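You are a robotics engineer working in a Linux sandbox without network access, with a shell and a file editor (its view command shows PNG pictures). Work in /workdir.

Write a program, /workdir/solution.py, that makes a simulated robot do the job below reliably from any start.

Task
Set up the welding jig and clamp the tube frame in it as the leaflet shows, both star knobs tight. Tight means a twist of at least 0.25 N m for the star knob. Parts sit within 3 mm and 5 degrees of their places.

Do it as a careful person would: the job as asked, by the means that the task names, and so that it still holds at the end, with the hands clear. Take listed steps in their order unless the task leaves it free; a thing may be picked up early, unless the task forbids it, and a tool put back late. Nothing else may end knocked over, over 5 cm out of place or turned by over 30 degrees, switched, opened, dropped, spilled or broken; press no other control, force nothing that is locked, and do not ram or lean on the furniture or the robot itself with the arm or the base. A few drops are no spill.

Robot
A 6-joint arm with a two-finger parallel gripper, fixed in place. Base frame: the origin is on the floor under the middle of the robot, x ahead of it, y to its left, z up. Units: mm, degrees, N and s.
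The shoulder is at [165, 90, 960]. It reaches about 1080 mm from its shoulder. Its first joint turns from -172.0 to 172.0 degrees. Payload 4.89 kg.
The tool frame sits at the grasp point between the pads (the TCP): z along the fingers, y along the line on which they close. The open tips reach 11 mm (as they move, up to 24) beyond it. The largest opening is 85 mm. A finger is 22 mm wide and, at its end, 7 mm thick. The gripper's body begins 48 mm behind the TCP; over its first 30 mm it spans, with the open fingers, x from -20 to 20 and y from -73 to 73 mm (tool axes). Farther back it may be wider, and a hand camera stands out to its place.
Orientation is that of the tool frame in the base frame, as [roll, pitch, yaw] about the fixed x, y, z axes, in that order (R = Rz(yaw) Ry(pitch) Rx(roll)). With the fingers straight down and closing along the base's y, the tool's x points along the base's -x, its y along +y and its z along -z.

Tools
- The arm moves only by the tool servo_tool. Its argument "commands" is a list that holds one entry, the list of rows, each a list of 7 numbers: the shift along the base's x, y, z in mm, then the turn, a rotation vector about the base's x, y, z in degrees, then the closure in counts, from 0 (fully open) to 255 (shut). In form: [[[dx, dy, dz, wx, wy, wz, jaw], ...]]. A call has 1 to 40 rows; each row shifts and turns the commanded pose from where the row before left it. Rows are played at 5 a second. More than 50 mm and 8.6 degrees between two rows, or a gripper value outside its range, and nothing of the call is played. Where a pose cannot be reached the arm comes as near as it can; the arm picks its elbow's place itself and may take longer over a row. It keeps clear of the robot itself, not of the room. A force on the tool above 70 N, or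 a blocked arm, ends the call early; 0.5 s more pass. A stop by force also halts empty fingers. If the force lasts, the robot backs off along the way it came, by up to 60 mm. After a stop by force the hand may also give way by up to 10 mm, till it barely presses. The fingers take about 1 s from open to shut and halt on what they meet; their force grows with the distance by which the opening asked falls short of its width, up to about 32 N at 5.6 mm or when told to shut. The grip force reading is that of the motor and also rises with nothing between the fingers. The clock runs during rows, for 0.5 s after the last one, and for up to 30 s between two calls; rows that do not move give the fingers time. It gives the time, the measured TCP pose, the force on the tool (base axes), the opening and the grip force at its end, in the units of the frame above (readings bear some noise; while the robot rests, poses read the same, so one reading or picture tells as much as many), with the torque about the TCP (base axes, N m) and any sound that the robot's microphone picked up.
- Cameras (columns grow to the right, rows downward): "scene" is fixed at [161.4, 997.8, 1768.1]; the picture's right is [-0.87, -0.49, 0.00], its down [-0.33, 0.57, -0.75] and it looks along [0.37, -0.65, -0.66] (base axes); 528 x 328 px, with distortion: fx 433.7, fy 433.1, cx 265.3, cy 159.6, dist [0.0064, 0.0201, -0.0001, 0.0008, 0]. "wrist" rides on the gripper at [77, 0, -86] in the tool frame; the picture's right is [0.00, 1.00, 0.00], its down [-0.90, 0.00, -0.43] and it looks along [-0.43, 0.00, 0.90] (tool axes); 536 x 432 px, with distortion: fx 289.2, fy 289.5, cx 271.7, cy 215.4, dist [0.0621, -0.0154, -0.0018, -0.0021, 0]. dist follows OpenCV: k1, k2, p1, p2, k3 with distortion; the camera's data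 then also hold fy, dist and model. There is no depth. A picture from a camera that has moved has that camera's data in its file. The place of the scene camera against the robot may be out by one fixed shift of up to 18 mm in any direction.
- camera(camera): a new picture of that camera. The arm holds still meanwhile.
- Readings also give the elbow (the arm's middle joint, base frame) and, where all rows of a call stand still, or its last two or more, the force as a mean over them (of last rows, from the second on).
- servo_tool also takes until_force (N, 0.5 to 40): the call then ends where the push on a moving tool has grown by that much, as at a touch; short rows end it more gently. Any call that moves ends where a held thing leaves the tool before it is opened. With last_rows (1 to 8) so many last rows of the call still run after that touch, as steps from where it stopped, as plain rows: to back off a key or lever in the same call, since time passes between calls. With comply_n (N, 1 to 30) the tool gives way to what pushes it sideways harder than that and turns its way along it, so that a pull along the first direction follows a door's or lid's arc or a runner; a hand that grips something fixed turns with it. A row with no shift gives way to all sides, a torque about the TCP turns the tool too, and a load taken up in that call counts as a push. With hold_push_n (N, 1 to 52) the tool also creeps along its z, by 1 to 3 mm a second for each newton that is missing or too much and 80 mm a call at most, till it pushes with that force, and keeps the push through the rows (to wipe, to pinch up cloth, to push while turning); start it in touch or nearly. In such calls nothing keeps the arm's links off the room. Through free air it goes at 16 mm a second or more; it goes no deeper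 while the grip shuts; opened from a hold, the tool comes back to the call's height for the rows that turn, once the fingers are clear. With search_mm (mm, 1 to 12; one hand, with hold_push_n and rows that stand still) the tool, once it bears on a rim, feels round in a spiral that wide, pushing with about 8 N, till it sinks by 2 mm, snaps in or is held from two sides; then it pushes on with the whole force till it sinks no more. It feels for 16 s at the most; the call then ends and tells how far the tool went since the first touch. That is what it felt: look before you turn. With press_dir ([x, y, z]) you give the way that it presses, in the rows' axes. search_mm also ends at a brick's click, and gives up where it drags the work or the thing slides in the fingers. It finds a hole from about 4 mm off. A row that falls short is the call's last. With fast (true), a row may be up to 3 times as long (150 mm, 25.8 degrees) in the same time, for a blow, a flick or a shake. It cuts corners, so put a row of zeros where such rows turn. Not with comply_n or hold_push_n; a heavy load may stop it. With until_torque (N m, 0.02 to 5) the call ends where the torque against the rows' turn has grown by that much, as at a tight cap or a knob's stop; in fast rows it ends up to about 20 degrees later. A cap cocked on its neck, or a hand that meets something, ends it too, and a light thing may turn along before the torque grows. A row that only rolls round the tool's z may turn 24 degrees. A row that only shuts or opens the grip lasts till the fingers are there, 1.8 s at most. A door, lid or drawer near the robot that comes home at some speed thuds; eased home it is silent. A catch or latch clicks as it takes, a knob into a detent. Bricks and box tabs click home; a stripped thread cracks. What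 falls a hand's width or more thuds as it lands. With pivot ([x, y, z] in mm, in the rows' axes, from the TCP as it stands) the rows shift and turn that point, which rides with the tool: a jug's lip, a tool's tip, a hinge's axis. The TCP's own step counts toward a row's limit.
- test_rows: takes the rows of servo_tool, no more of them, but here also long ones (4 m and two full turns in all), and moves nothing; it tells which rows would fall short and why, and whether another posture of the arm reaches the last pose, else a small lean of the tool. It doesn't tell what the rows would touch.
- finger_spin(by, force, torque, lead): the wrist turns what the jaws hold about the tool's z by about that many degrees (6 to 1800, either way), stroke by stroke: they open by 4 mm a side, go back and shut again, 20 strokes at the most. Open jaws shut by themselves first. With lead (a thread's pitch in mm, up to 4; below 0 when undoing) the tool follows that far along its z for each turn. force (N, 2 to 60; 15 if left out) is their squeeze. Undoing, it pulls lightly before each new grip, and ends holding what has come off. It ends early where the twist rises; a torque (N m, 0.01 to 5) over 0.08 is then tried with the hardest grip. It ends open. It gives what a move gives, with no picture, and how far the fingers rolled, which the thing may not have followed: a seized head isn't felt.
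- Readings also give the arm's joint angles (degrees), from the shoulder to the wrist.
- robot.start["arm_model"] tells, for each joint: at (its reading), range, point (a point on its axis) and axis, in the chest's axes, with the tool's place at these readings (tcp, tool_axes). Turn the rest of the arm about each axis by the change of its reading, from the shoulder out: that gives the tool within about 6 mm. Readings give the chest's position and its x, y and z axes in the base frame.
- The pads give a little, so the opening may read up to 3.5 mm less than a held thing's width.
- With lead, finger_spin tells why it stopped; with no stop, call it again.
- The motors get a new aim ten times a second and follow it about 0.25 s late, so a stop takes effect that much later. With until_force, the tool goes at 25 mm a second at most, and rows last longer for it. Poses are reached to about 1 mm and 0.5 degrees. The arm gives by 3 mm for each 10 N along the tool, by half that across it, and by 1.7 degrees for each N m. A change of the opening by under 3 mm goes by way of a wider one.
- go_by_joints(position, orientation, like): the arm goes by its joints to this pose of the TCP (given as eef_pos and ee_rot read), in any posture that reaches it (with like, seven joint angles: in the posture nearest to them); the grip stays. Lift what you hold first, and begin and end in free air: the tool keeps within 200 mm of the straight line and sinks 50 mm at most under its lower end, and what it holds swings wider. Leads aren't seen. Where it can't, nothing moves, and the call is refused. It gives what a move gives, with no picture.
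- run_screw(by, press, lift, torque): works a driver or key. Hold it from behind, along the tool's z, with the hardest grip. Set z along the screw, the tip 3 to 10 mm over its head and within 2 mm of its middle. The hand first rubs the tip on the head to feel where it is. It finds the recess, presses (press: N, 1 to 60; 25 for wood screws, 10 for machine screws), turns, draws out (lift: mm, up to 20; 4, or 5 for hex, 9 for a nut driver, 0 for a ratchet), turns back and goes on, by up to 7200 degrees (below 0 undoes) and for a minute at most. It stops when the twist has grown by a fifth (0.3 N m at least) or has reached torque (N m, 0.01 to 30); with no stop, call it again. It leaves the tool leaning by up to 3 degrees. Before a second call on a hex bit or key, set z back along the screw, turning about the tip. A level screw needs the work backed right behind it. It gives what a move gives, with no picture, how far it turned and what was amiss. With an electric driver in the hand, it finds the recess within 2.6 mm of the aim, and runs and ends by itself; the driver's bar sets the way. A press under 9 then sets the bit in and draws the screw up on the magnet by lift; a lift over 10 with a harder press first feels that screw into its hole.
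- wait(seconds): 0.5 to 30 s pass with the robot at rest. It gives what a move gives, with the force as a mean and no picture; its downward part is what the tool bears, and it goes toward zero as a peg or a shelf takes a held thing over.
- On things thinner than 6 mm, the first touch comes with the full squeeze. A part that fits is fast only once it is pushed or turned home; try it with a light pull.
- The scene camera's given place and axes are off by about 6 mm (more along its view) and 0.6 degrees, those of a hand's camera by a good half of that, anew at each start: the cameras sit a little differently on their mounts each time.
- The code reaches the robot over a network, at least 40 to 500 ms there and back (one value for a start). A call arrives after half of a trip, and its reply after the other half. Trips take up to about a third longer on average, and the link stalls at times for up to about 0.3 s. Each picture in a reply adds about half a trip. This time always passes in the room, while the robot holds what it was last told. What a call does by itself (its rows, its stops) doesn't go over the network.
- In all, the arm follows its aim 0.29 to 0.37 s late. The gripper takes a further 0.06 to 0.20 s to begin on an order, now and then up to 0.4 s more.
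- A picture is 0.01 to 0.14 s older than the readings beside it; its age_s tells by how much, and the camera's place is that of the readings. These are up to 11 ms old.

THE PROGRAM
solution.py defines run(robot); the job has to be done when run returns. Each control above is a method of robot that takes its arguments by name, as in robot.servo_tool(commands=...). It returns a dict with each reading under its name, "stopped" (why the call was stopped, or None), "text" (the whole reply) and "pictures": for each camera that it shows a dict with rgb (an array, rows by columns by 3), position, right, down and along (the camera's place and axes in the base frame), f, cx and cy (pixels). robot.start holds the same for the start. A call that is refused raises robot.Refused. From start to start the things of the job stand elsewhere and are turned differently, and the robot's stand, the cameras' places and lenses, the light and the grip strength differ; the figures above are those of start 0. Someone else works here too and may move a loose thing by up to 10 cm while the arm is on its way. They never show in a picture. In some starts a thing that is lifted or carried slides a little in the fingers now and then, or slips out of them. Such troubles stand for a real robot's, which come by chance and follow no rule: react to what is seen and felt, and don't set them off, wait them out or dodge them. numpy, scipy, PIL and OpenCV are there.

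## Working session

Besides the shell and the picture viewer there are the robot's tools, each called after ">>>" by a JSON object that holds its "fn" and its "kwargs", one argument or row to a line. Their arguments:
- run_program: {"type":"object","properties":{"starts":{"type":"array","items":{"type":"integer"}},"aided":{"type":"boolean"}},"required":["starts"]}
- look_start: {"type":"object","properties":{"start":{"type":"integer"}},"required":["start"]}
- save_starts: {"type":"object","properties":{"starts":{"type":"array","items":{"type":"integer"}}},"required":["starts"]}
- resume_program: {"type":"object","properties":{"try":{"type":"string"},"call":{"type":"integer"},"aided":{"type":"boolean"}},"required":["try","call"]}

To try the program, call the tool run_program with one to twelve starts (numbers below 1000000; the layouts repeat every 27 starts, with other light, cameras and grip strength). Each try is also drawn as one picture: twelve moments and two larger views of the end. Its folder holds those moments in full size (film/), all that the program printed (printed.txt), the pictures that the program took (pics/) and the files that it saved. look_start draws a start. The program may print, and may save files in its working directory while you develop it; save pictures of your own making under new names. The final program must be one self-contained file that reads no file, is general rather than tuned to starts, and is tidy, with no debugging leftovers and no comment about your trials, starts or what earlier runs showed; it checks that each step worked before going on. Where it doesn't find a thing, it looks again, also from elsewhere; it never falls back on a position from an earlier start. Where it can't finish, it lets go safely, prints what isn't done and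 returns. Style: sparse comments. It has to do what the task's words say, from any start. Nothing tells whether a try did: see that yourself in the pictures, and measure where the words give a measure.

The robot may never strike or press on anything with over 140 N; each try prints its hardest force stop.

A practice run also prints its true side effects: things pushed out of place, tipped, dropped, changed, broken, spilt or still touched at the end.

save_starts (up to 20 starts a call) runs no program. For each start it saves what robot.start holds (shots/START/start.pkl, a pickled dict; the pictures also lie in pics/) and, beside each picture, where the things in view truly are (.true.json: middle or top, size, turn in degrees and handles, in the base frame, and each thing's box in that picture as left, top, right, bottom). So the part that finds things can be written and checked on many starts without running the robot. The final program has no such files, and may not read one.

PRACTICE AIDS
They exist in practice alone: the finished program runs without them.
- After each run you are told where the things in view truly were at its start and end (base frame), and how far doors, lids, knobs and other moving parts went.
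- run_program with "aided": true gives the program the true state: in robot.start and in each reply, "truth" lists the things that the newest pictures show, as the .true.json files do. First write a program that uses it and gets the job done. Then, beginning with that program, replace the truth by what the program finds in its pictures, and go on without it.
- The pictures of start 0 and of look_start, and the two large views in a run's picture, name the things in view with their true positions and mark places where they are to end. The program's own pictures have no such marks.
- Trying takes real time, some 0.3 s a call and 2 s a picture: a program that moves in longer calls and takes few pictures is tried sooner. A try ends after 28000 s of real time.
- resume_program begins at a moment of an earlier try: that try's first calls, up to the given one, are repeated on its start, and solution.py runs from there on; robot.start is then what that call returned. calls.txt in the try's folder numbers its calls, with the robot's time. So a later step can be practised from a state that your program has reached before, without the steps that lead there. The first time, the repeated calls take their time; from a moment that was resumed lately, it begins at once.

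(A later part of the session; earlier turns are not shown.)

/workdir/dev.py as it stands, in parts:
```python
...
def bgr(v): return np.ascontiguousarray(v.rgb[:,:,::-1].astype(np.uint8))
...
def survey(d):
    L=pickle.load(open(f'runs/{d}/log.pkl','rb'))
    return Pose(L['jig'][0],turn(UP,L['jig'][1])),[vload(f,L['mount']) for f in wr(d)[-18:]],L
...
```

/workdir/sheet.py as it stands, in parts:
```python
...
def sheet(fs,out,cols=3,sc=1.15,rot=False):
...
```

View /workdir/tmp/a.png

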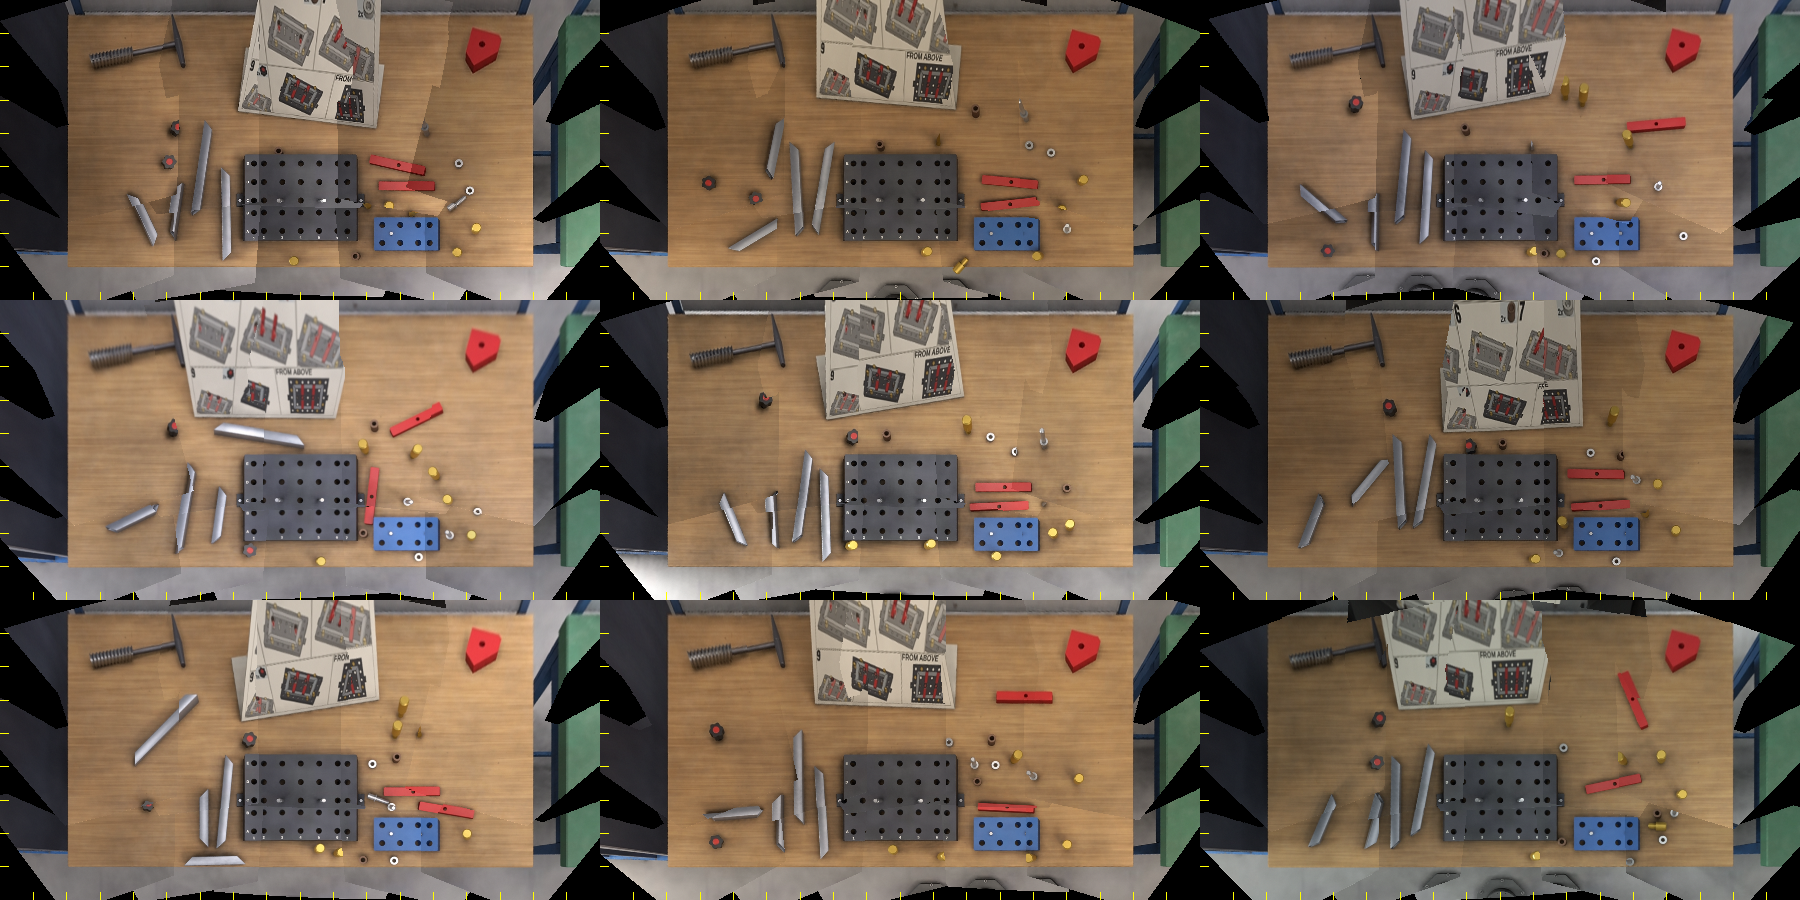

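View /workdir/tmp/b.png

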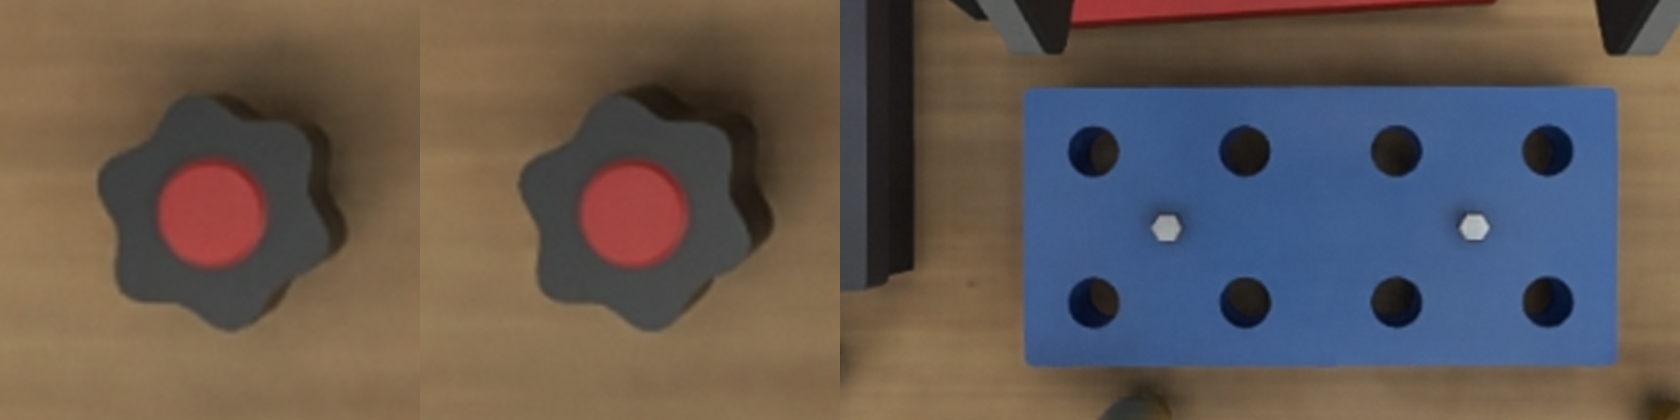

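```bash
cd /workdir; ls; ls src runs; wc -l src/*; cat src/a_base.py
```

```text
build.py
dev.py
exp_survey.py
explib.py
geo.py
pics
runs
sheet.py
shots
solution.py
src
start0
t1.py
t2.py
t3.py
t4.py
tmp
runs:
002_start1
004_start0
005_start0
006_start0
007_start0
007_start27
007_start54
007_start81
008_start5
008_start7
009_start1
009_start12
009_start13
009_start15
009_start17
009_start21
009_start22
009_start26
009_start4
009_start6

src:
a_base.py
b_plate.py
m_arm.py
  191 src/a_base.py
  100 src/b_plate.py
  104 src/m_arm.py
  395 total
"""Sets up the welding jig as its leaflet shows and clamps the tube frame in it."""
import itertools
from dataclasses import dataclass, field

import cv2
import numpy as np
from scipy import ndimage
from scipy.optimize import least_squares
from scipy.spatial.transform import Rotation

UP = np.array([0.0, 0.0, 1.0])
TOOL_DOWN = np.diag([-1.0, 1.0, -1.0])
CAMERA_AT = np.array([76.8, 0.0, -86.3])
CAMERA_LEAN = 25.5

# The jig's frame: origin in the middle of the plate's top, x from row A to row E, y from column 7 to column 1.
PITCH = 50.0
HOLE_RADIUS = 8.0
PLATE_HALF = np.array([125.0, 175.0])
PLATE_HEIGHT = 32.0
ROWS = "ABCDE"
STUDS = ("C3", "C5")
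HOLES = [r + str(c) for r in ROWS for c in range(1, 8) if r + str(c) not in STUDS]


class Trouble(Exception):
    """A step could not be done."""


def unit(v):
    v = np.asarray(v, float)
    return v / np.maximum(np.linalg.norm(v, axis=-1, keepdims=True), 1e-9)


def turn(axis, degrees):
    return Rotation.from_rotvec(unit(axis) * np.radians(degrees)).as_matrix()


def turn_between(a, b):
    """Rotation vector in degrees that takes orientation a to b."""
    return Rotation.from_matrix(b @ a.T).as_rotvec(degrees=True)


def heading(v):
    return np.degrees(np.arctan2(v[1], v[0]))


def wrap(degrees, period=360.0):
    return (degrees + period / 2) % period - period / 2


def level(degrees):
    return np.array([np.cos(np.radians(degrees)), np.sin(np.radians(degrees)), 0.0])


def tool_axes(yaw, lean=0.0):
    """Fingers down, camera facing along yaw; a positive lean swings the fingers that way."""
    return turn(UP, yaw) @ turn([0, 1, 0], -lean) @ TOOL_DOWN


def ring(radius, z=0.0, n=24):
    a = np.arange(n) * 2 * np.pi / n
    return np.c_[radius * np.cos(a), radius * np.sin(a), np.full(n, float(z))]


def box(xs, ys, zs):
    return np.array(list(itertools.product(xs, ys, zs)), float)


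def hole_at(name):
    return np.array([(ROWS.index(name[0]) - 2) * PITCH, (4 - int(name[1])) * PITCH, 0.0])


@dataclass
class Pose:
    p: np.ndarray
    R: np.ndarray = field(default_factory=lambda: np.eye(3))

    def __call__(self, points):
        return np.asarray(points, float) @ self.R.T + self.p

    def __matmul__(self, other):
        return Pose(self(other.p), self.R @ other.R)

    def inverse(self):
        return Pose(-self.R.T @ self.p, self.R.T)

    def moved(self, shift):
        return Pose(self.p + shift, self.R)


CAMERA = Pose(CAMERA_AT, turn([0, 1, 0], -CAMERA_LEAN) @ turn(UP, 90))


def tip_reach(opening):
    """How far the finger tips reach beyond the TCP at this opening."""
    return min(np.sqrt(57.0 ** 2 - (opening / 2 - 5.0) ** 2) - 32.0, 24.0)


def hand_blocks(opening):
    """Convex blocks, in the tool frame, that together cover the fingers and the gripper's body."""
    w, tip = opening / 2, tip_reach(opening)
    blocks = []
    for s in (-1, 1):
        pad = box((-11, 11), (s * w, s * (w + 7)), (tip,))
        root = box((-11, 11), (s * w, s * (w + 14)), (tip - 38,))
        joint = box((-14, 14), (s * (w - 1), s * (w + 31)), (tip - 44, tip - 56))
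        knuckle = box((-20, 20), (s * 6, s * 73), (-70, -85))
        blocks += [np.vstack([pad, root]), np.vstack([root, joint]), np.vstack([joint, knuckle])]
    return blocks + [box((-20, 20), (-32, 32), (-48, -85))]


class View:
    """One picture of the wrist camera, with its pose corrected by the calibrated mount error."""

    def __init__(self, picture, mount, opening):
        self.rgb = np.asarray(picture["rgb"], np.float32)
        self.size = np.array(self.rgb.shape[1::-1])
        self.focal = np.array([picture["f"], picture.get("fy", picture["f"])], float)
        self.centre = np.array([picture["cx"], picture["cy"]], float)
        self.dist = np.array(picture.get("dist", np.zeros(5)), float)
        axes = np.array([picture["right"], picture["down"], picture["along"]], float).T
        self.given = Pose(np.array(picture["position"], float), Rotation.from_matrix(axes).as_matrix())
        self.remount(mount)
        self.tool = self.given @ CAMERA.inverse()
        self.clear = 1 - cv2.dilate(self.draw([self.tool(b) for b in hand_blocks(opening)]), np.ones((7, 7)))

    def remount(self, mount):
        self.pose = self.given @ Pose(mount[:3], Rotation.from_rotvec(mount[3:], degrees=True).as_matrix())

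    def project(self, points):
        q = (np.asarray(points, float) - self.pose.p) @ self.pose.R
        xy = q[..., :2] / np.maximum(q[..., 2:], 1.0)
        x, y = xy[..., 0], xy[..., 1]
        r2 = np.minimum(x * x + y * y, 2.0)
        k1, k2, p1, p2, k3 = self.dist
        gain = 1 + r2 * (k1 + r2 * (k2 + r2 * k3))
        xc, yc = np.clip(x, -1.5, 1.5), np.clip(y, -1.5, 1.5)
        u = x * gain + 2 * p1 * xc * yc + p2 * (r2 + 2 * xc * xc)
        v = y * gain + p1 * (r2 + 2 * yc * yc) + 2 * p2 * xc * yc
        return np.clip(np.stack([u, v], -1) * self.focal + self.centre, -4000, 4000)

    def rays(self, pixels):
        matrix = np.array([[self.focal[0], 0, self.centre[0]], [0, self.focal[1], self.centre[1]], [0, 0, 1]])
        xy = cv2.undistortPoints(np.array(pixels, float).reshape(-1, 1, 2), matrix, self.dist)[:, 0]
        return unit(np.c_[xy, np.ones(len(xy))] @ self.pose.R.T)

    def on_level(self, pixels, z):
        d = self.rays(pixels)
        return self.pose.p + d * ((z - self.pose.p[2]) / np.minimum(d[:, 2], -1e-3))[:, None]

    def sample(self, image, pixels):
        uv = np.asarray(pixels, np.float32)
        grid = uv if uv.ndim == 3 else uv.reshape(-1, 1, 2)
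        out = cv2.remap(image, grid[..., 0], grid[..., 1], cv2.INTER_LINEAR, borderMode=cv2.BORDER_CONSTANT)
        return out.reshape(uv.shape[:-1] + image.shape[2:])

    def sees(self, pixels):
        return self.sample(self.clear.astype(np.float32), pixels) > 0.99

    def draw(self, blocks):
        """Mask of the pixels that these convex blocks cover."""
        mask = np.zeros(self.rgb.shape[:2], np.uint8)
        for block in blocks:
            hull = cv2.convexHull(np.round(self.project(block) * 16).astype(np.int32))
            cv2.fillConvexPoly(mask, hull, 1, shift=4)
        return mask

    def edges(self, pixels, normals, reach, image=None):
        """Offset along each normal to the strongest colour step within reach, and that step's strength."""
        steps = np.arange(-reach - 1.0, reach + 1.01, 0.25)
        lines = pixels[:, None] + normals[:, None] * steps[None, :, None]
        values = self.sample(self.rgb if image is None else image, lines)
        slope = ndimage.gaussian_filter1d(values.reshape(len(pixels), len(steps), -1), 2.5, axis=1, order=1)
        strength = 4 * np.linalg.norm(slope, axis=2)
        best = 4 + np.argmax((strength * np.exp(-0.25 * (steps / reach) ** 2))[:, 4:-4], axis=1)
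        i = np.arange(len(pixels))
        before, at, after = strength[i, best - 1], strength[i, best], strength[i, best + 1]
        bend = before - 2 * at + after
        offset = steps[best] + 0.25 * np.clip(0.5 * (before - after) / np.minimum(bend, -1e-6), -1, 1)
        good = (best > 4) & (best < len(steps) - 5) & self.sees(lines[:, 0]) & self.sees(lines[:, -1])
        return offset, np.where(good, at, 0.0)


def outward_normals(outline):
    """Unit normals of a closed pixel outline that runs round a convex or star-shaped figure."""
    tangent = np.roll(outline, -1, -2) - np.roll(outline, 1, -2)
    normals = unit(np.stack([tangent[..., 1], -tangent[..., 0]], -1))
    outward = np.sum(normals * (outline - outline.mean(-2, keepdims=True)), (-1, -2), keepdims=True)
    return normals * np.sign(outward)
```

```bash
cd /workdir; cat src/b_plate.py src/m_arm.py; cat build.py exp_survey.py dev.py sheet.py t4.py
```

```text
def dark_spots(view, z):
    """Places on the level z that look like holes in a dark grey plate."""
    step = 2.0
    middle = view.on_level([view.centre], z)[0]
    offsets = np.arange(-550, 551, step)
    grid = np.dstack(np.meshgrid(middle[0] + offsets, middle[1] + offsets, indexing="ij") + (np.full((len(offsets),) * 2, z),))
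    pixels = view.project(grid)
    colour = view.sample(view.rgb, pixels) + 6.0
    shade = np.log(colour.mean(2))
    around = cv2.medianBlur(np.clip(shade * 45, 0, 255).astype(np.uint8), 17) / 45.0
    depth = around - cv2.GaussianBlur(shade, (0, 0), 1.6)
    wide = cv2.GaussianBlur(colour, (0, 0), 7.0)
    grey = np.log(wide.max(2) / wide.min(2)) < 0.55
    seen = cv2.erode(view.sees(pixels).astype(np.uint8), np.ones((11, 11))) > 0
    peaks = (depth == ndimage.maximum_filter(depth, 13)) & (depth > 0.25) & grey & seen
    return grid[peaks][:, :2]


def find_plate(view, z):
    """The hole lattice in a picture: (pose, holes matched, whether all rows and columns show), or None."""
    spots = dark_spots(view, z)
    best = None
    for a, b in itertools.combinations(range(len(spots)), 2):
        if abs(np.linalg.norm(spots[b] - spots[a]) - PITCH) > 5:
            continue
        origin, along = complex(*spots[a]), complex(*(spots[b] - spots[a]))
        places = spots[:, 0] + 1j * spots[:, 1]
        for span in (1.6, 3.2, 7.5):
            cells = (places - origin) / along
            whole = np.round(cells)
            near = (np.abs(cells - whole) < 0.12) & (np.abs(cells) < span)
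            if near.sum() < 4:
                break
            along, origin = np.linalg.lstsq(np.c_[whole[near], np.ones(near.sum())], places[near], rcond=None)[0]
        else:
            if best is None or near.sum() > len(best[0]):
                best = whole[near], origin, along
    if best is None or len(best[0]) < 12:
        return None
    cells, origin, along = best
    windows = []
    for quarter, i, j in itertools.product((1, 1j), range(-7, 8), range(-7, 8)):
        local = (cells - complex(i, j)) / quarter
        inside = local[(np.abs(local.real) < 2.5) & (np.abs(local.imag) < 3.5)]
        if len(inside):
            windows.append((len(inside), -abs(inside.mean()), complex(i, j), quarter, inside))
    count, _, middle, quarter, inside = max(windows, key=lambda w: w[:2])
    centre, across = origin + along * middle, along * quarter
    complete = count >= 25 and np.ptp(inside.real) > 3.5 and np.ptp(inside.imag) > 5.5
    z = view.pose.p[2] - (view.pose.p[2] - z) * PITCH / abs(along)
    centre = view.pose.p[:2] + (np.array([centre.real, centre.imag]) - view.pose.p[:2]) * PITCH / abs(along)
    yaw = np.degrees(np.angle(across))
    if level(yaw)[:2] @ centre < 0:
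        yaw += 180
    return Pose(np.r_[centre, z], turn(UP, yaw)), count, complete


def hole_rims(view, jig, names, reach):
    """Measured middles of these holes in the picture, as (points in the jig's frame, pixels)."""
    places, pixels = [], []
    grey = view.rgb.mean(2)
    for name in names:
        outline = view.project(jig(hole_at(name) + ring(HOLE_RADIUS)))
        normals = outward_normals(outline)
        shift = np.zeros(2)
        for search in (reach, 2.0):
            offset, strength = view.edges(outline + shift, normals, search, grey)
            good = strength > max(0.3 * np.median(strength), 2.0)
            if good.sum() < 21:
                break
            design = np.c_[normals, np.ones(len(normals))][good]
            answer = np.linalg.lstsq(design, offset[good], rcond=None)[0]
            shift = shift + answer[:2]
        else:
            if np.std(design @ answer - offset[good]) < 0.25 and abs(answer[2]) < 0.8:
                places.append(hole_at(name))
                pixels.append(view.project(jig(hole_at(name))) + shift)
    return np.reshape(places, (-1, 3)), np.reshape(pixels, (-1, 2))


def calibrate(views, jig, mount):
    """Fits the jig's pose and the camera's mount error to the holes in these pictures."""
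    def unpack(x):
        for view in views:
            view.remount(x[4:])
        return Pose(x[:3], turn(UP, x[3]))

    def misfit(x):
        pose = unpack(x)
        errors = [(v.project(pose(places)) - pixels).ravel() for v, (places, pixels) in zip(views, found)]
        return np.concatenate(errors + [x[4:7] * 0.1, x[7:] * 1.0])

    x = np.r_[jig.p, heading(jig.R[:, 0]), mount]
    for reach in (6.0, 4.0, 2.5):
        found = [hole_rims(view, unpack(x), HOLES, reach) for view in views]
        fit = least_squares(misfit, x, loss="soft_l1", f_scale=0.3)
        x = fit.x
    return unpack(x), x[4:], [len(places) for places, _ in found], np.sqrt(np.mean(fit.fun ** 2))


class Arm:
    """Moves the tool, keeps track of its pose and takes pictures."""

    ROLL_LIMIT = 168.0

    def __init__(self, robot):
        self.robot = robot
        self.mount = np.zeros(6)
        self.bias = np.zeros(3)
        self.jaw = 0.0
        self.note(robot.start)
        self.aim = self.pose
        model = robot.start["arm_model"]
        base, shoulder, _, elbow, wrist1, wrist2, wrist3 = np.array(model["point"], float)
        side, along = np.array(model["axis"][1], float), np.array(model["tool_axes"][2], float)
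        span = lambda v: np.linalg.norm(v - side * (v @ side))
        self.base = base + robot.start["chest position"]
        self.links = span(elbow - shoulder), span(wrist1 - elbow)
        self.side_offset = (wrist2 - base) @ side
        self.hand_length = (model["tcp"] - wrist2) @ along
        self.wrist_length = np.linalg.norm(wrist3 - wrist2 - along * ((wrist3 - wrist2) @ along))

    def note(self, reply):
        self.reply = reply
        self.pose = Pose(np.array(reply["eef_pos"], float) + self.bias,
                         Rotation.from_euler("xyz", reply["ee_rot"], degrees=True).as_matrix())
        self.opening = float(reply["opening"])
        self.force = np.array(reply.get("mean force") or reply["force"], float)
        return reply

    def wrist(self, p, along):
        """For a tool at p pointing along: the fifth joint's axis, the wrist's place from the shoulder, the side axis."""
        centre = p - self.hand_length * along - self.base
        radius = max(np.hypot(*centre[:2]), self.side_offset + 1)
        side = level(heading(centre) - np.degrees(np.arcsin(self.side_offset / radius)) + 90)
        axis = unit(np.cross(along, side))
        return axis, centre - self.wrist_length * axis - self.side_offset * side, side

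    def roll(self, pose):
        """The last joint's angle at this pose."""
        axis = self.wrist(pose.p, pose.R[:, 2])[0]
        return np.degrees(np.arctan2(axis @ pose.R[:, 1], -axis @ pose.R[:, 0]))

    def stretch(self, pose):
        """The share of its full length to which the arm is stretched at this pose."""
        return np.linalg.norm(self.wrist(pose.p, pose.R[:, 2])[1]) / sum(self.links)

    def reaches(self, pose, limit=0.99):
        _, wrist, side = self.wrist(pose.p, pose.R[:, 2])
        outward = np.cross(side, UP) @ wrist
        return (self.stretch(pose) < limit and outward > 220 and abs(side @ pose.R[:, 2]) < 0.85
                and abs(self.roll(pose)) < self.ROLL_LIMIT)

    def path(self, start, goal, step=45.0, swing=8.0):
        """Poses from start to goal: straight in space, with the last joint turning evenly within its range."""
        rolls = self.roll(start), self.roll(goal)

        def at(t):
            p = start.p + t * (goal.p - start.p)
            along = unit((1 - t) * start.R[:, 2] + t * goal.R[:, 2])
            x = turn(along, rolls[0] + t * (rolls[1] - rolls[0])) @ -self.wrist(p, along)[0]
            return Pose(p, np.c_[x, np.cross(along, x), along])

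        probes = [at(t) for t in np.linspace(0, 1, 9)]
        angle = 8 * max(np.linalg.norm(turn_between(a.R, b.R)) for a, b in zip(probes, probes[1:]))
        count = int(max(np.linalg.norm(goal.p - start.p) / step, angle / swing)) + 1
        return [at((i + 1) / count) for i in range(count)]

    def play(self, poses, rest=0, **options):
        """Runs through these poses; returns why the arm stopped early, or None."""
        poses = list(poses) + [poses[-1]] * rest
        for first in range(0, len(poses), 40):
            chunk = poses[first:first + 40]
            rows = [np.r_[b.p - a.p, turn_between(a.R, b.R), self.jaw].tolist()
                    for a, b in zip([self.aim] + chunk, chunk)]
            reply = self.note(self.robot.servo_tool(commands=[rows], **options))
            if reply["stopped"] or np.linalg.norm(self.pose.p - chunk[-1].p) > 6:
                self.aim = self.pose
                return reply["stopped"] or "fell short"
            half_turn = Rotation.from_rotvec(turn_between(chunk[-1].R, self.pose.R) / 2, degrees=True)
            self.aim = Pose((chunk[-1].p + self.pose.p) / 2, half_turn.as_matrix() @ chunk[-1].R)
        return None

    def move(self, *goals, step=45.0, **options):
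        poses = [self.aim]
        for goal in goals:
            poses += self.path(poses[-1], goal, step)
        return self.play(poses[1:], **options)

    def look(self):
        picture = self.robot.camera(camera="wrist")["pictures"]["wrist"]
        return View(picture, self.mount, self.opening)

    def facing(self, point):
        return heading(np.asarray(point) - self.base)


def camera_pose(target, distance, yaw, pitch):
    """Tool pose that puts target a little above the picture's middle, seen at pitch degrees from straight down."""
    axes = tool_axes(yaw, pitch + 10 - CAMERA_LEAN)
    sight = level(yaw) * np.sin(np.radians(pitch)) - UP * np.cos(np.radians(pitch))
    return Pose(target - distance * sight - axes @ CAMERA_AT, axes)

import glob,sys
src=''.join(open(f).read() for f in sorted(glob.glob('/workdir/src/[a-y]_*.py')))
tail=sys.argv[1:] or ['src/z_run.py']
open('/workdir/solution.py','w').write(src+''.join(open(f).read() for f in tail))

def run(robot):
    import pickle
    arm=Arm(robot); log={'truth':[], 'tags':[]}
    cam=robot.camera
    def look(tag):
        r=cam(camera='wrist'); log['truth'].append(r.get('truth')); log['tags'].append(tag)
        return View(r['pictures']['wrist'],arm.mount,arm.opening)
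    def go(p):
        s=arm.move(p)
        if s: print('stop',s,p.p.round(),arm.stretch(p),arm.roll(p))
    z=772.
    for az in (0,40,-40):
        go(Pose(arm.base*[1,1,0]+600*level(az)+1150*UP,tool_axes(az)))
        f=find_plate(look('over'),z)
        if f: break
    for i in range(3):
        jig=f[0]; yaw=heading(jig.R[:,0])
        go(camera_pose(jig.p,370,yaw,8))
        v=look('plate'); f=find_plate(v,jig.p[2])
        if f[2]: break
    jig=f[0]; views=[v]; yaw=heading(jig.R[:,0]); face=arm.facing(jig.p)
    for dy,pitch,d in ((-140,20,260),(-70,45,250),(0,0,260),(70,45,250),(140,20,260),(0,50,260)):
        go(camera_pose(jig.p,d,face-10+dy,pitch)); views.append(look('cal'))
    jig,arm.mount,n,e=calibrate(views,jig,arm.mount); yaw=heading(jig.R[:,0])
    print(jig.p.round(2),round(yaw,2),arm.mount.round(2),n,round(e,3),(views[-1].tool.p-arm.pose.p).round(2),round(arm.roll(arm.pose),1),arm.reply['joint angles'][-1])
    log['jig']=(jig.p,yaw); log['mount']=arm.mount
    go(Pose(jig([50,0,270]),tool_axes(yaw,30))); look('leaf')
    for x,y in ((130,0),(130,260),(130,520),(-110,520),(-110,260),(-130,0),(-110,-260),(-110,-520),(130,-520),(130,-260)):
        t=jig([x,y,-32])
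        for pitch in ((22,28,34,40,46,52) if x>0 else (10,16,22,28,34)):
            p=camera_pose(t,350,yaw+wrap(arm.facing(t)-yaw)*0.5,pitch)
            if arm.reaches(p): break
        go(p); look('survey')
    pickle.dump(log,open('log.pkl','wb'))
import glob,pickle,json,cv2,numpy as np,time
for _f in sorted(glob.glob('/workdir/src/[a-y]_*.py')): exec(compile(open(_f).read(),_f,'exec'))
from sheet import sheet
def tool_of(r): return Pose(np.array(r['eef_pos'],float),Rotation.from_euler('xyz',r['ee_rot'],degrees=True).as_matrix())
def pload(f):
    c=json.load(open(f.replace('.png','.json'))); c['rgb']=cv2.imread(f)[:,:,::-1].copy(); return c
def vload(f,mount=np.zeros(6),opening=85): return View(pload(f),mount,opening)
def wr(d): return sorted(glob.glob(f'runs/{d}/pics/*wrist.png'))
def bgr(v): return np.ascontiguousarray(v.rgb[:,:,::-1].astype(np.uint8))
def cont(im,m,c=(0,255,0)): cv2.drawContours(im,cv2.findContours(m.astype(np.uint8),cv2.RETR_LIST,cv2.CHAIN_APPROX_NONE)[0],-1,c,1); return im
def survey(d):
    L=pickle.load(open(f'runs/{d}/log.pkl','rb'))
    return Pose(L['jig'][0],turn(UP,L['jig'][1])),[vload(f,L['mount']) for f in wr(d)[-18:]],L
SURV=[d.split('/')[-1] for d in sorted(glob.glob('runs/008_*')+glob.glob('runs/009_*'))]
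import sys,cv2,numpy as np,glob
def sheet(fs,out,cols=3,sc=1.15,rot=False):
    ims=[]
    for f in fs:
        im=cv2.imread(f) if isinstance(f,str) else f
        if rot: im=im[::-1,::-1].copy()
        im=cv2.resize(im,None,fx=sc,fy=sc,interpolation=cv2.INTER_CUBIC)
        if isinstance(f,str): cv2.putText(im,f.split('/')[-1],(4,14),0,.5,(0,255,255),1)
        ims.append(im)
    h=max(i.shape[0] for i in ims);w=max(i.shape[1] for i in ims)
    ims=[cv2.copyMakeBorder(i,0,h-i.shape[0],0,w-i.shape[1],0) for i in ims]
    while len(ims)%cols: ims.append(np.zeros_like(ims[0]))
    cv2.imwrite(out,np.vstack([np.hstack(ims[r:r+cols]) for r in range(0,len(ims),cols)]))
if __name__=='__main__':
    d,a,b=sys.argv[1],int(sys.argv[2]),int(sys.argv[3])
    fs=sorted(glob.glob(d+'/pics/*wrist.png'))[a:b]
    sheet(fs,'tmp/a.png',int(sys.argv[4]) if len(sys.argv)>4 else 3,float(sys.argv[5]) if len(sys.argv)>5 else 1.15)
from dev import *
def rect(v,P,xs,ys,z,sc):
    X,Y=np.meshgrid(np.arange(xs[1],xs[0],-1/sc),np.arange(ys[1],ys[0],-1/sc),indexing='ij')
    G=P(np.dstack([X,Y,X*0+z])); px=v.project(G)
    im=cv2.remap(v.rgb,*px.astype(np.float32).transpose(2,0,1),cv2.INTER_CUBIC).clip(0,255)
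    return im[:,:,::-1].astype(np.uint8).copy(),v.sees(px)/np.linalg.norm(G-v.pose.p,axis=2)
def mosaic(V,jig,xs,ys,z,sc):
    R=[rect(v,jig,xs,ys,z,sc) for v in V]; k=np.argmax([r[1] for r in R],0)
    return np.take_along_axis(np.array([r[0] for r in R]),k[None,:,:,None],0)[0].copy()
if __name__=='__main__':
    ims=[]
    for d in SURV[:9]:
        jig,V,L=survey(d)
        im=mosaic(V[-10:],jig,(-300,600),(-900,900),-32,1/3)
        for x in range(-300,600,100): cv2.line(im,(0,(600-x)//3),(8,(600-x)//3),(0,255,255))
        for y in range(-900,900,100): cv2.line(im,((900-y)//3,292),((900-y)//3,300),(0,255,255))
        ims.append(im)
    sheet(ims,'tmp/a.png',3,1)
    m=np.array([1.61,-0.47,-1.7,-0.25,-0.51,0.14]); V=[vload(f,m) for f in wr('005_start0')[7:]]
    P=Pose(np.array([673,536,740.]))
    jig,W,L=survey('009_start4')
    a=[rect(V[5],P,(-35,35),(-35,35),26,6)[0],rect(V[6],P,(-35,35),(-35,35),26,6)[0],rect(V[7],Pose(np.array([750.5,-.3,740])),(-170,-30),(-440,-160),22,3)[0]]
    cv2.imwrite('tmp/b.png',np.hstack([i[:420] for i in a]))
```

View /workdir/start0/pics/000_scene.png

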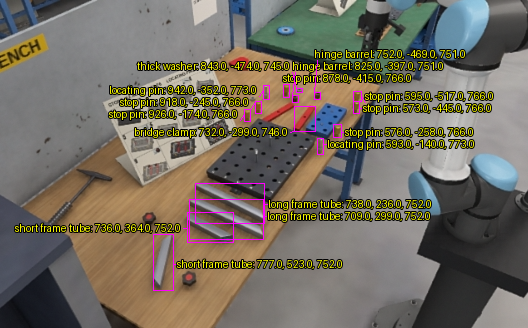

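```bash
cd /workdir; cat > t5.py <<'E'
from dev import *
jig,V,L=survey('009_start4')
sheet([bgr(v) for v in V[-11:]]+[bgr(V[0])],'tmp/a.png',3,1.1)
E
python t5.py; ls runs/005_start0/pics | head -80; cat shots/0/pics/000_scene.true.json | head -c 3000
```

```text
000_scene.json
000_scene.png
000_wrist.json
000_wrist.png
004_wrist.json
004_wrist.png
006_wrist.json
006_wrist.png
009_wrist.json
009_wrist.png
011_wrist.json
011_wrist.png
013_wrist.json
013_wrist.png
016_wrist.json
016_wrist.png
020_wrist.json
020_wrist.png
022_wrist.json
022_wrist.png
024_wrist.json
024_wrist.png
028_wrist.json
028_wrist.png
031_wrist.json
031_wrist.png
033_wrist.json
033_wrist.png
035_wrist.json
035_wrist.png
038_wrist.json
038_wrist.png
{"time_s": 0.0, "things": [{"name": "stop pin", "centre": [918.0, -245.0, 766.0], "size": [25.0, 25.0, 52.0], "yaw": -56.0, "tilt": 0, "foot_top_z": [740.0, 792.0], "box": [255, 101, 261, 113]}, {"name": "stop pin", "centre": [576.0, -258.0, 766.0], "size": [25.0, 25.0, 52.0], "yaw": 142.0, "tilt": 0, "foot_top_z": [740.0, 792.0], "box": [333, 124, 341, 137]}, {"name": "stop pin", "centre": [595.0, -517.0, 766.0], "size": [25.0, 25.0, 52.0], "yaw": -72.0, "tilt": 0, "foot_top_z": [740.0, 792.0], "box": [353, 91, 361, 101]}, {"name": "stop pin", "centre": [926.0, -174.0, 766.0], "size": [25.0, 25.0, 52.0], "yaw": 36.0, "tilt": 0, "foot_top_z": [740.0, 792.0], "box": [244, 109, 250, 121]}, {"name": "stop pin", "centre": [878.0, -415.0, 766.0], "size": [25.0, 25.0, 52.0], "yaw": 169.0, "tilt": 0, "foot_top_z": [740.0, 792.0], "box": [283, 84, 289, 97]}, {"name": "stop pin", "centre": [573.0, -445.0, 766.0], "size": [25.0, 25.0, 52.0], "yaw": -100.0, "tilt": 0, "foot_top_z": [740.0, 792.0], "box": [353, 101, 359, 113]}, {"name": "long frame tube", "centre": [738.0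, 236.0, 752.0], "size": [274.0, 25.0, 25.0], "yaw": -3.0, "tilt": 0, "foot_top_z": [740.0, 765.0], "box": [195, 183, 264, 223]}, {"name": "short frame tube", "centre": [736.0, 364.0, 752.0], "size": [174.0, 25.0, 25.0], "yaw": 178.0, "tilt": 0, "foot_top_z": [740.0, 765.0], "box": [187, 212, 233, 242]}, {"name": "locating pin", "centre": [593.0, -140.0, 773.0], "size": [22.0, 22.0, 66.0], "yaw": 41.0, "tilt": 0, "foot_top_z": [740.0, 806.0], "box": [317, 138, 323, 154]}, {"name": "hinge barrel", "centre": [825.0, -397.0, 751.0], "size": [23.0, 23.0, 22.0], "yaw": 34.0, "tilt": 0, "foot_top_z": [740.0, 762.0], "box": [292, 95, 298, 102]}, {"name": "bridge clamp", "centre": [732.0, -299.0, 746.0], "size": [25.0, 170.0, 12.0], "yaw": 3.0, "tilt": 0, "foot_top_z": [740.0, 752.0], "box": [294, 106, 315, 131]}, {"name": "thick washer", "centre": [843.0, -474.0, 745.0], "size": [24.0, 24.0, 10.0], "yaw": 114.0, "tilt": 0, "foot_top_z": [740.0, 750.0], "box": [296, 88, 302, 92]}, {"name": "long frame tube", "centre": [709.0, 299.0, 752.0], "size": [274.0, 25.0, 25.0], "yaw": 0.0, "tilt": 0, "foot_top_z": [740.0, 765.0], "box": [189, 199, 263, 239]}, {"name": "short frame tube", "centre": [777.0, 523.0, 752.0], "size": [174.0, 25.0, 25.0], "yaw": 119.0, "tilt": 0, "foot_top_z": [740.0, 765.0], "box": [153, 234, 173, 290]}, {"name": "locating pin", "centre": [942.0, -352.0, 773.0], "size": [22.0, 22.0, 66.0], "yaw": 96.0, "tilt": 0, "foot_top_z": [740.0, 806.0], "box": [263, 85, 269, 99]}, {"name": "hinge barrel", "centre": [752.0, -469.0, 751.0], "size": [23.0, 23.0, 22.0], "yaw": -152.0, "tilt": 0, "foot_top_z": [740.0, 762.0], "box": [314, 92, 320, 99]}]}
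```

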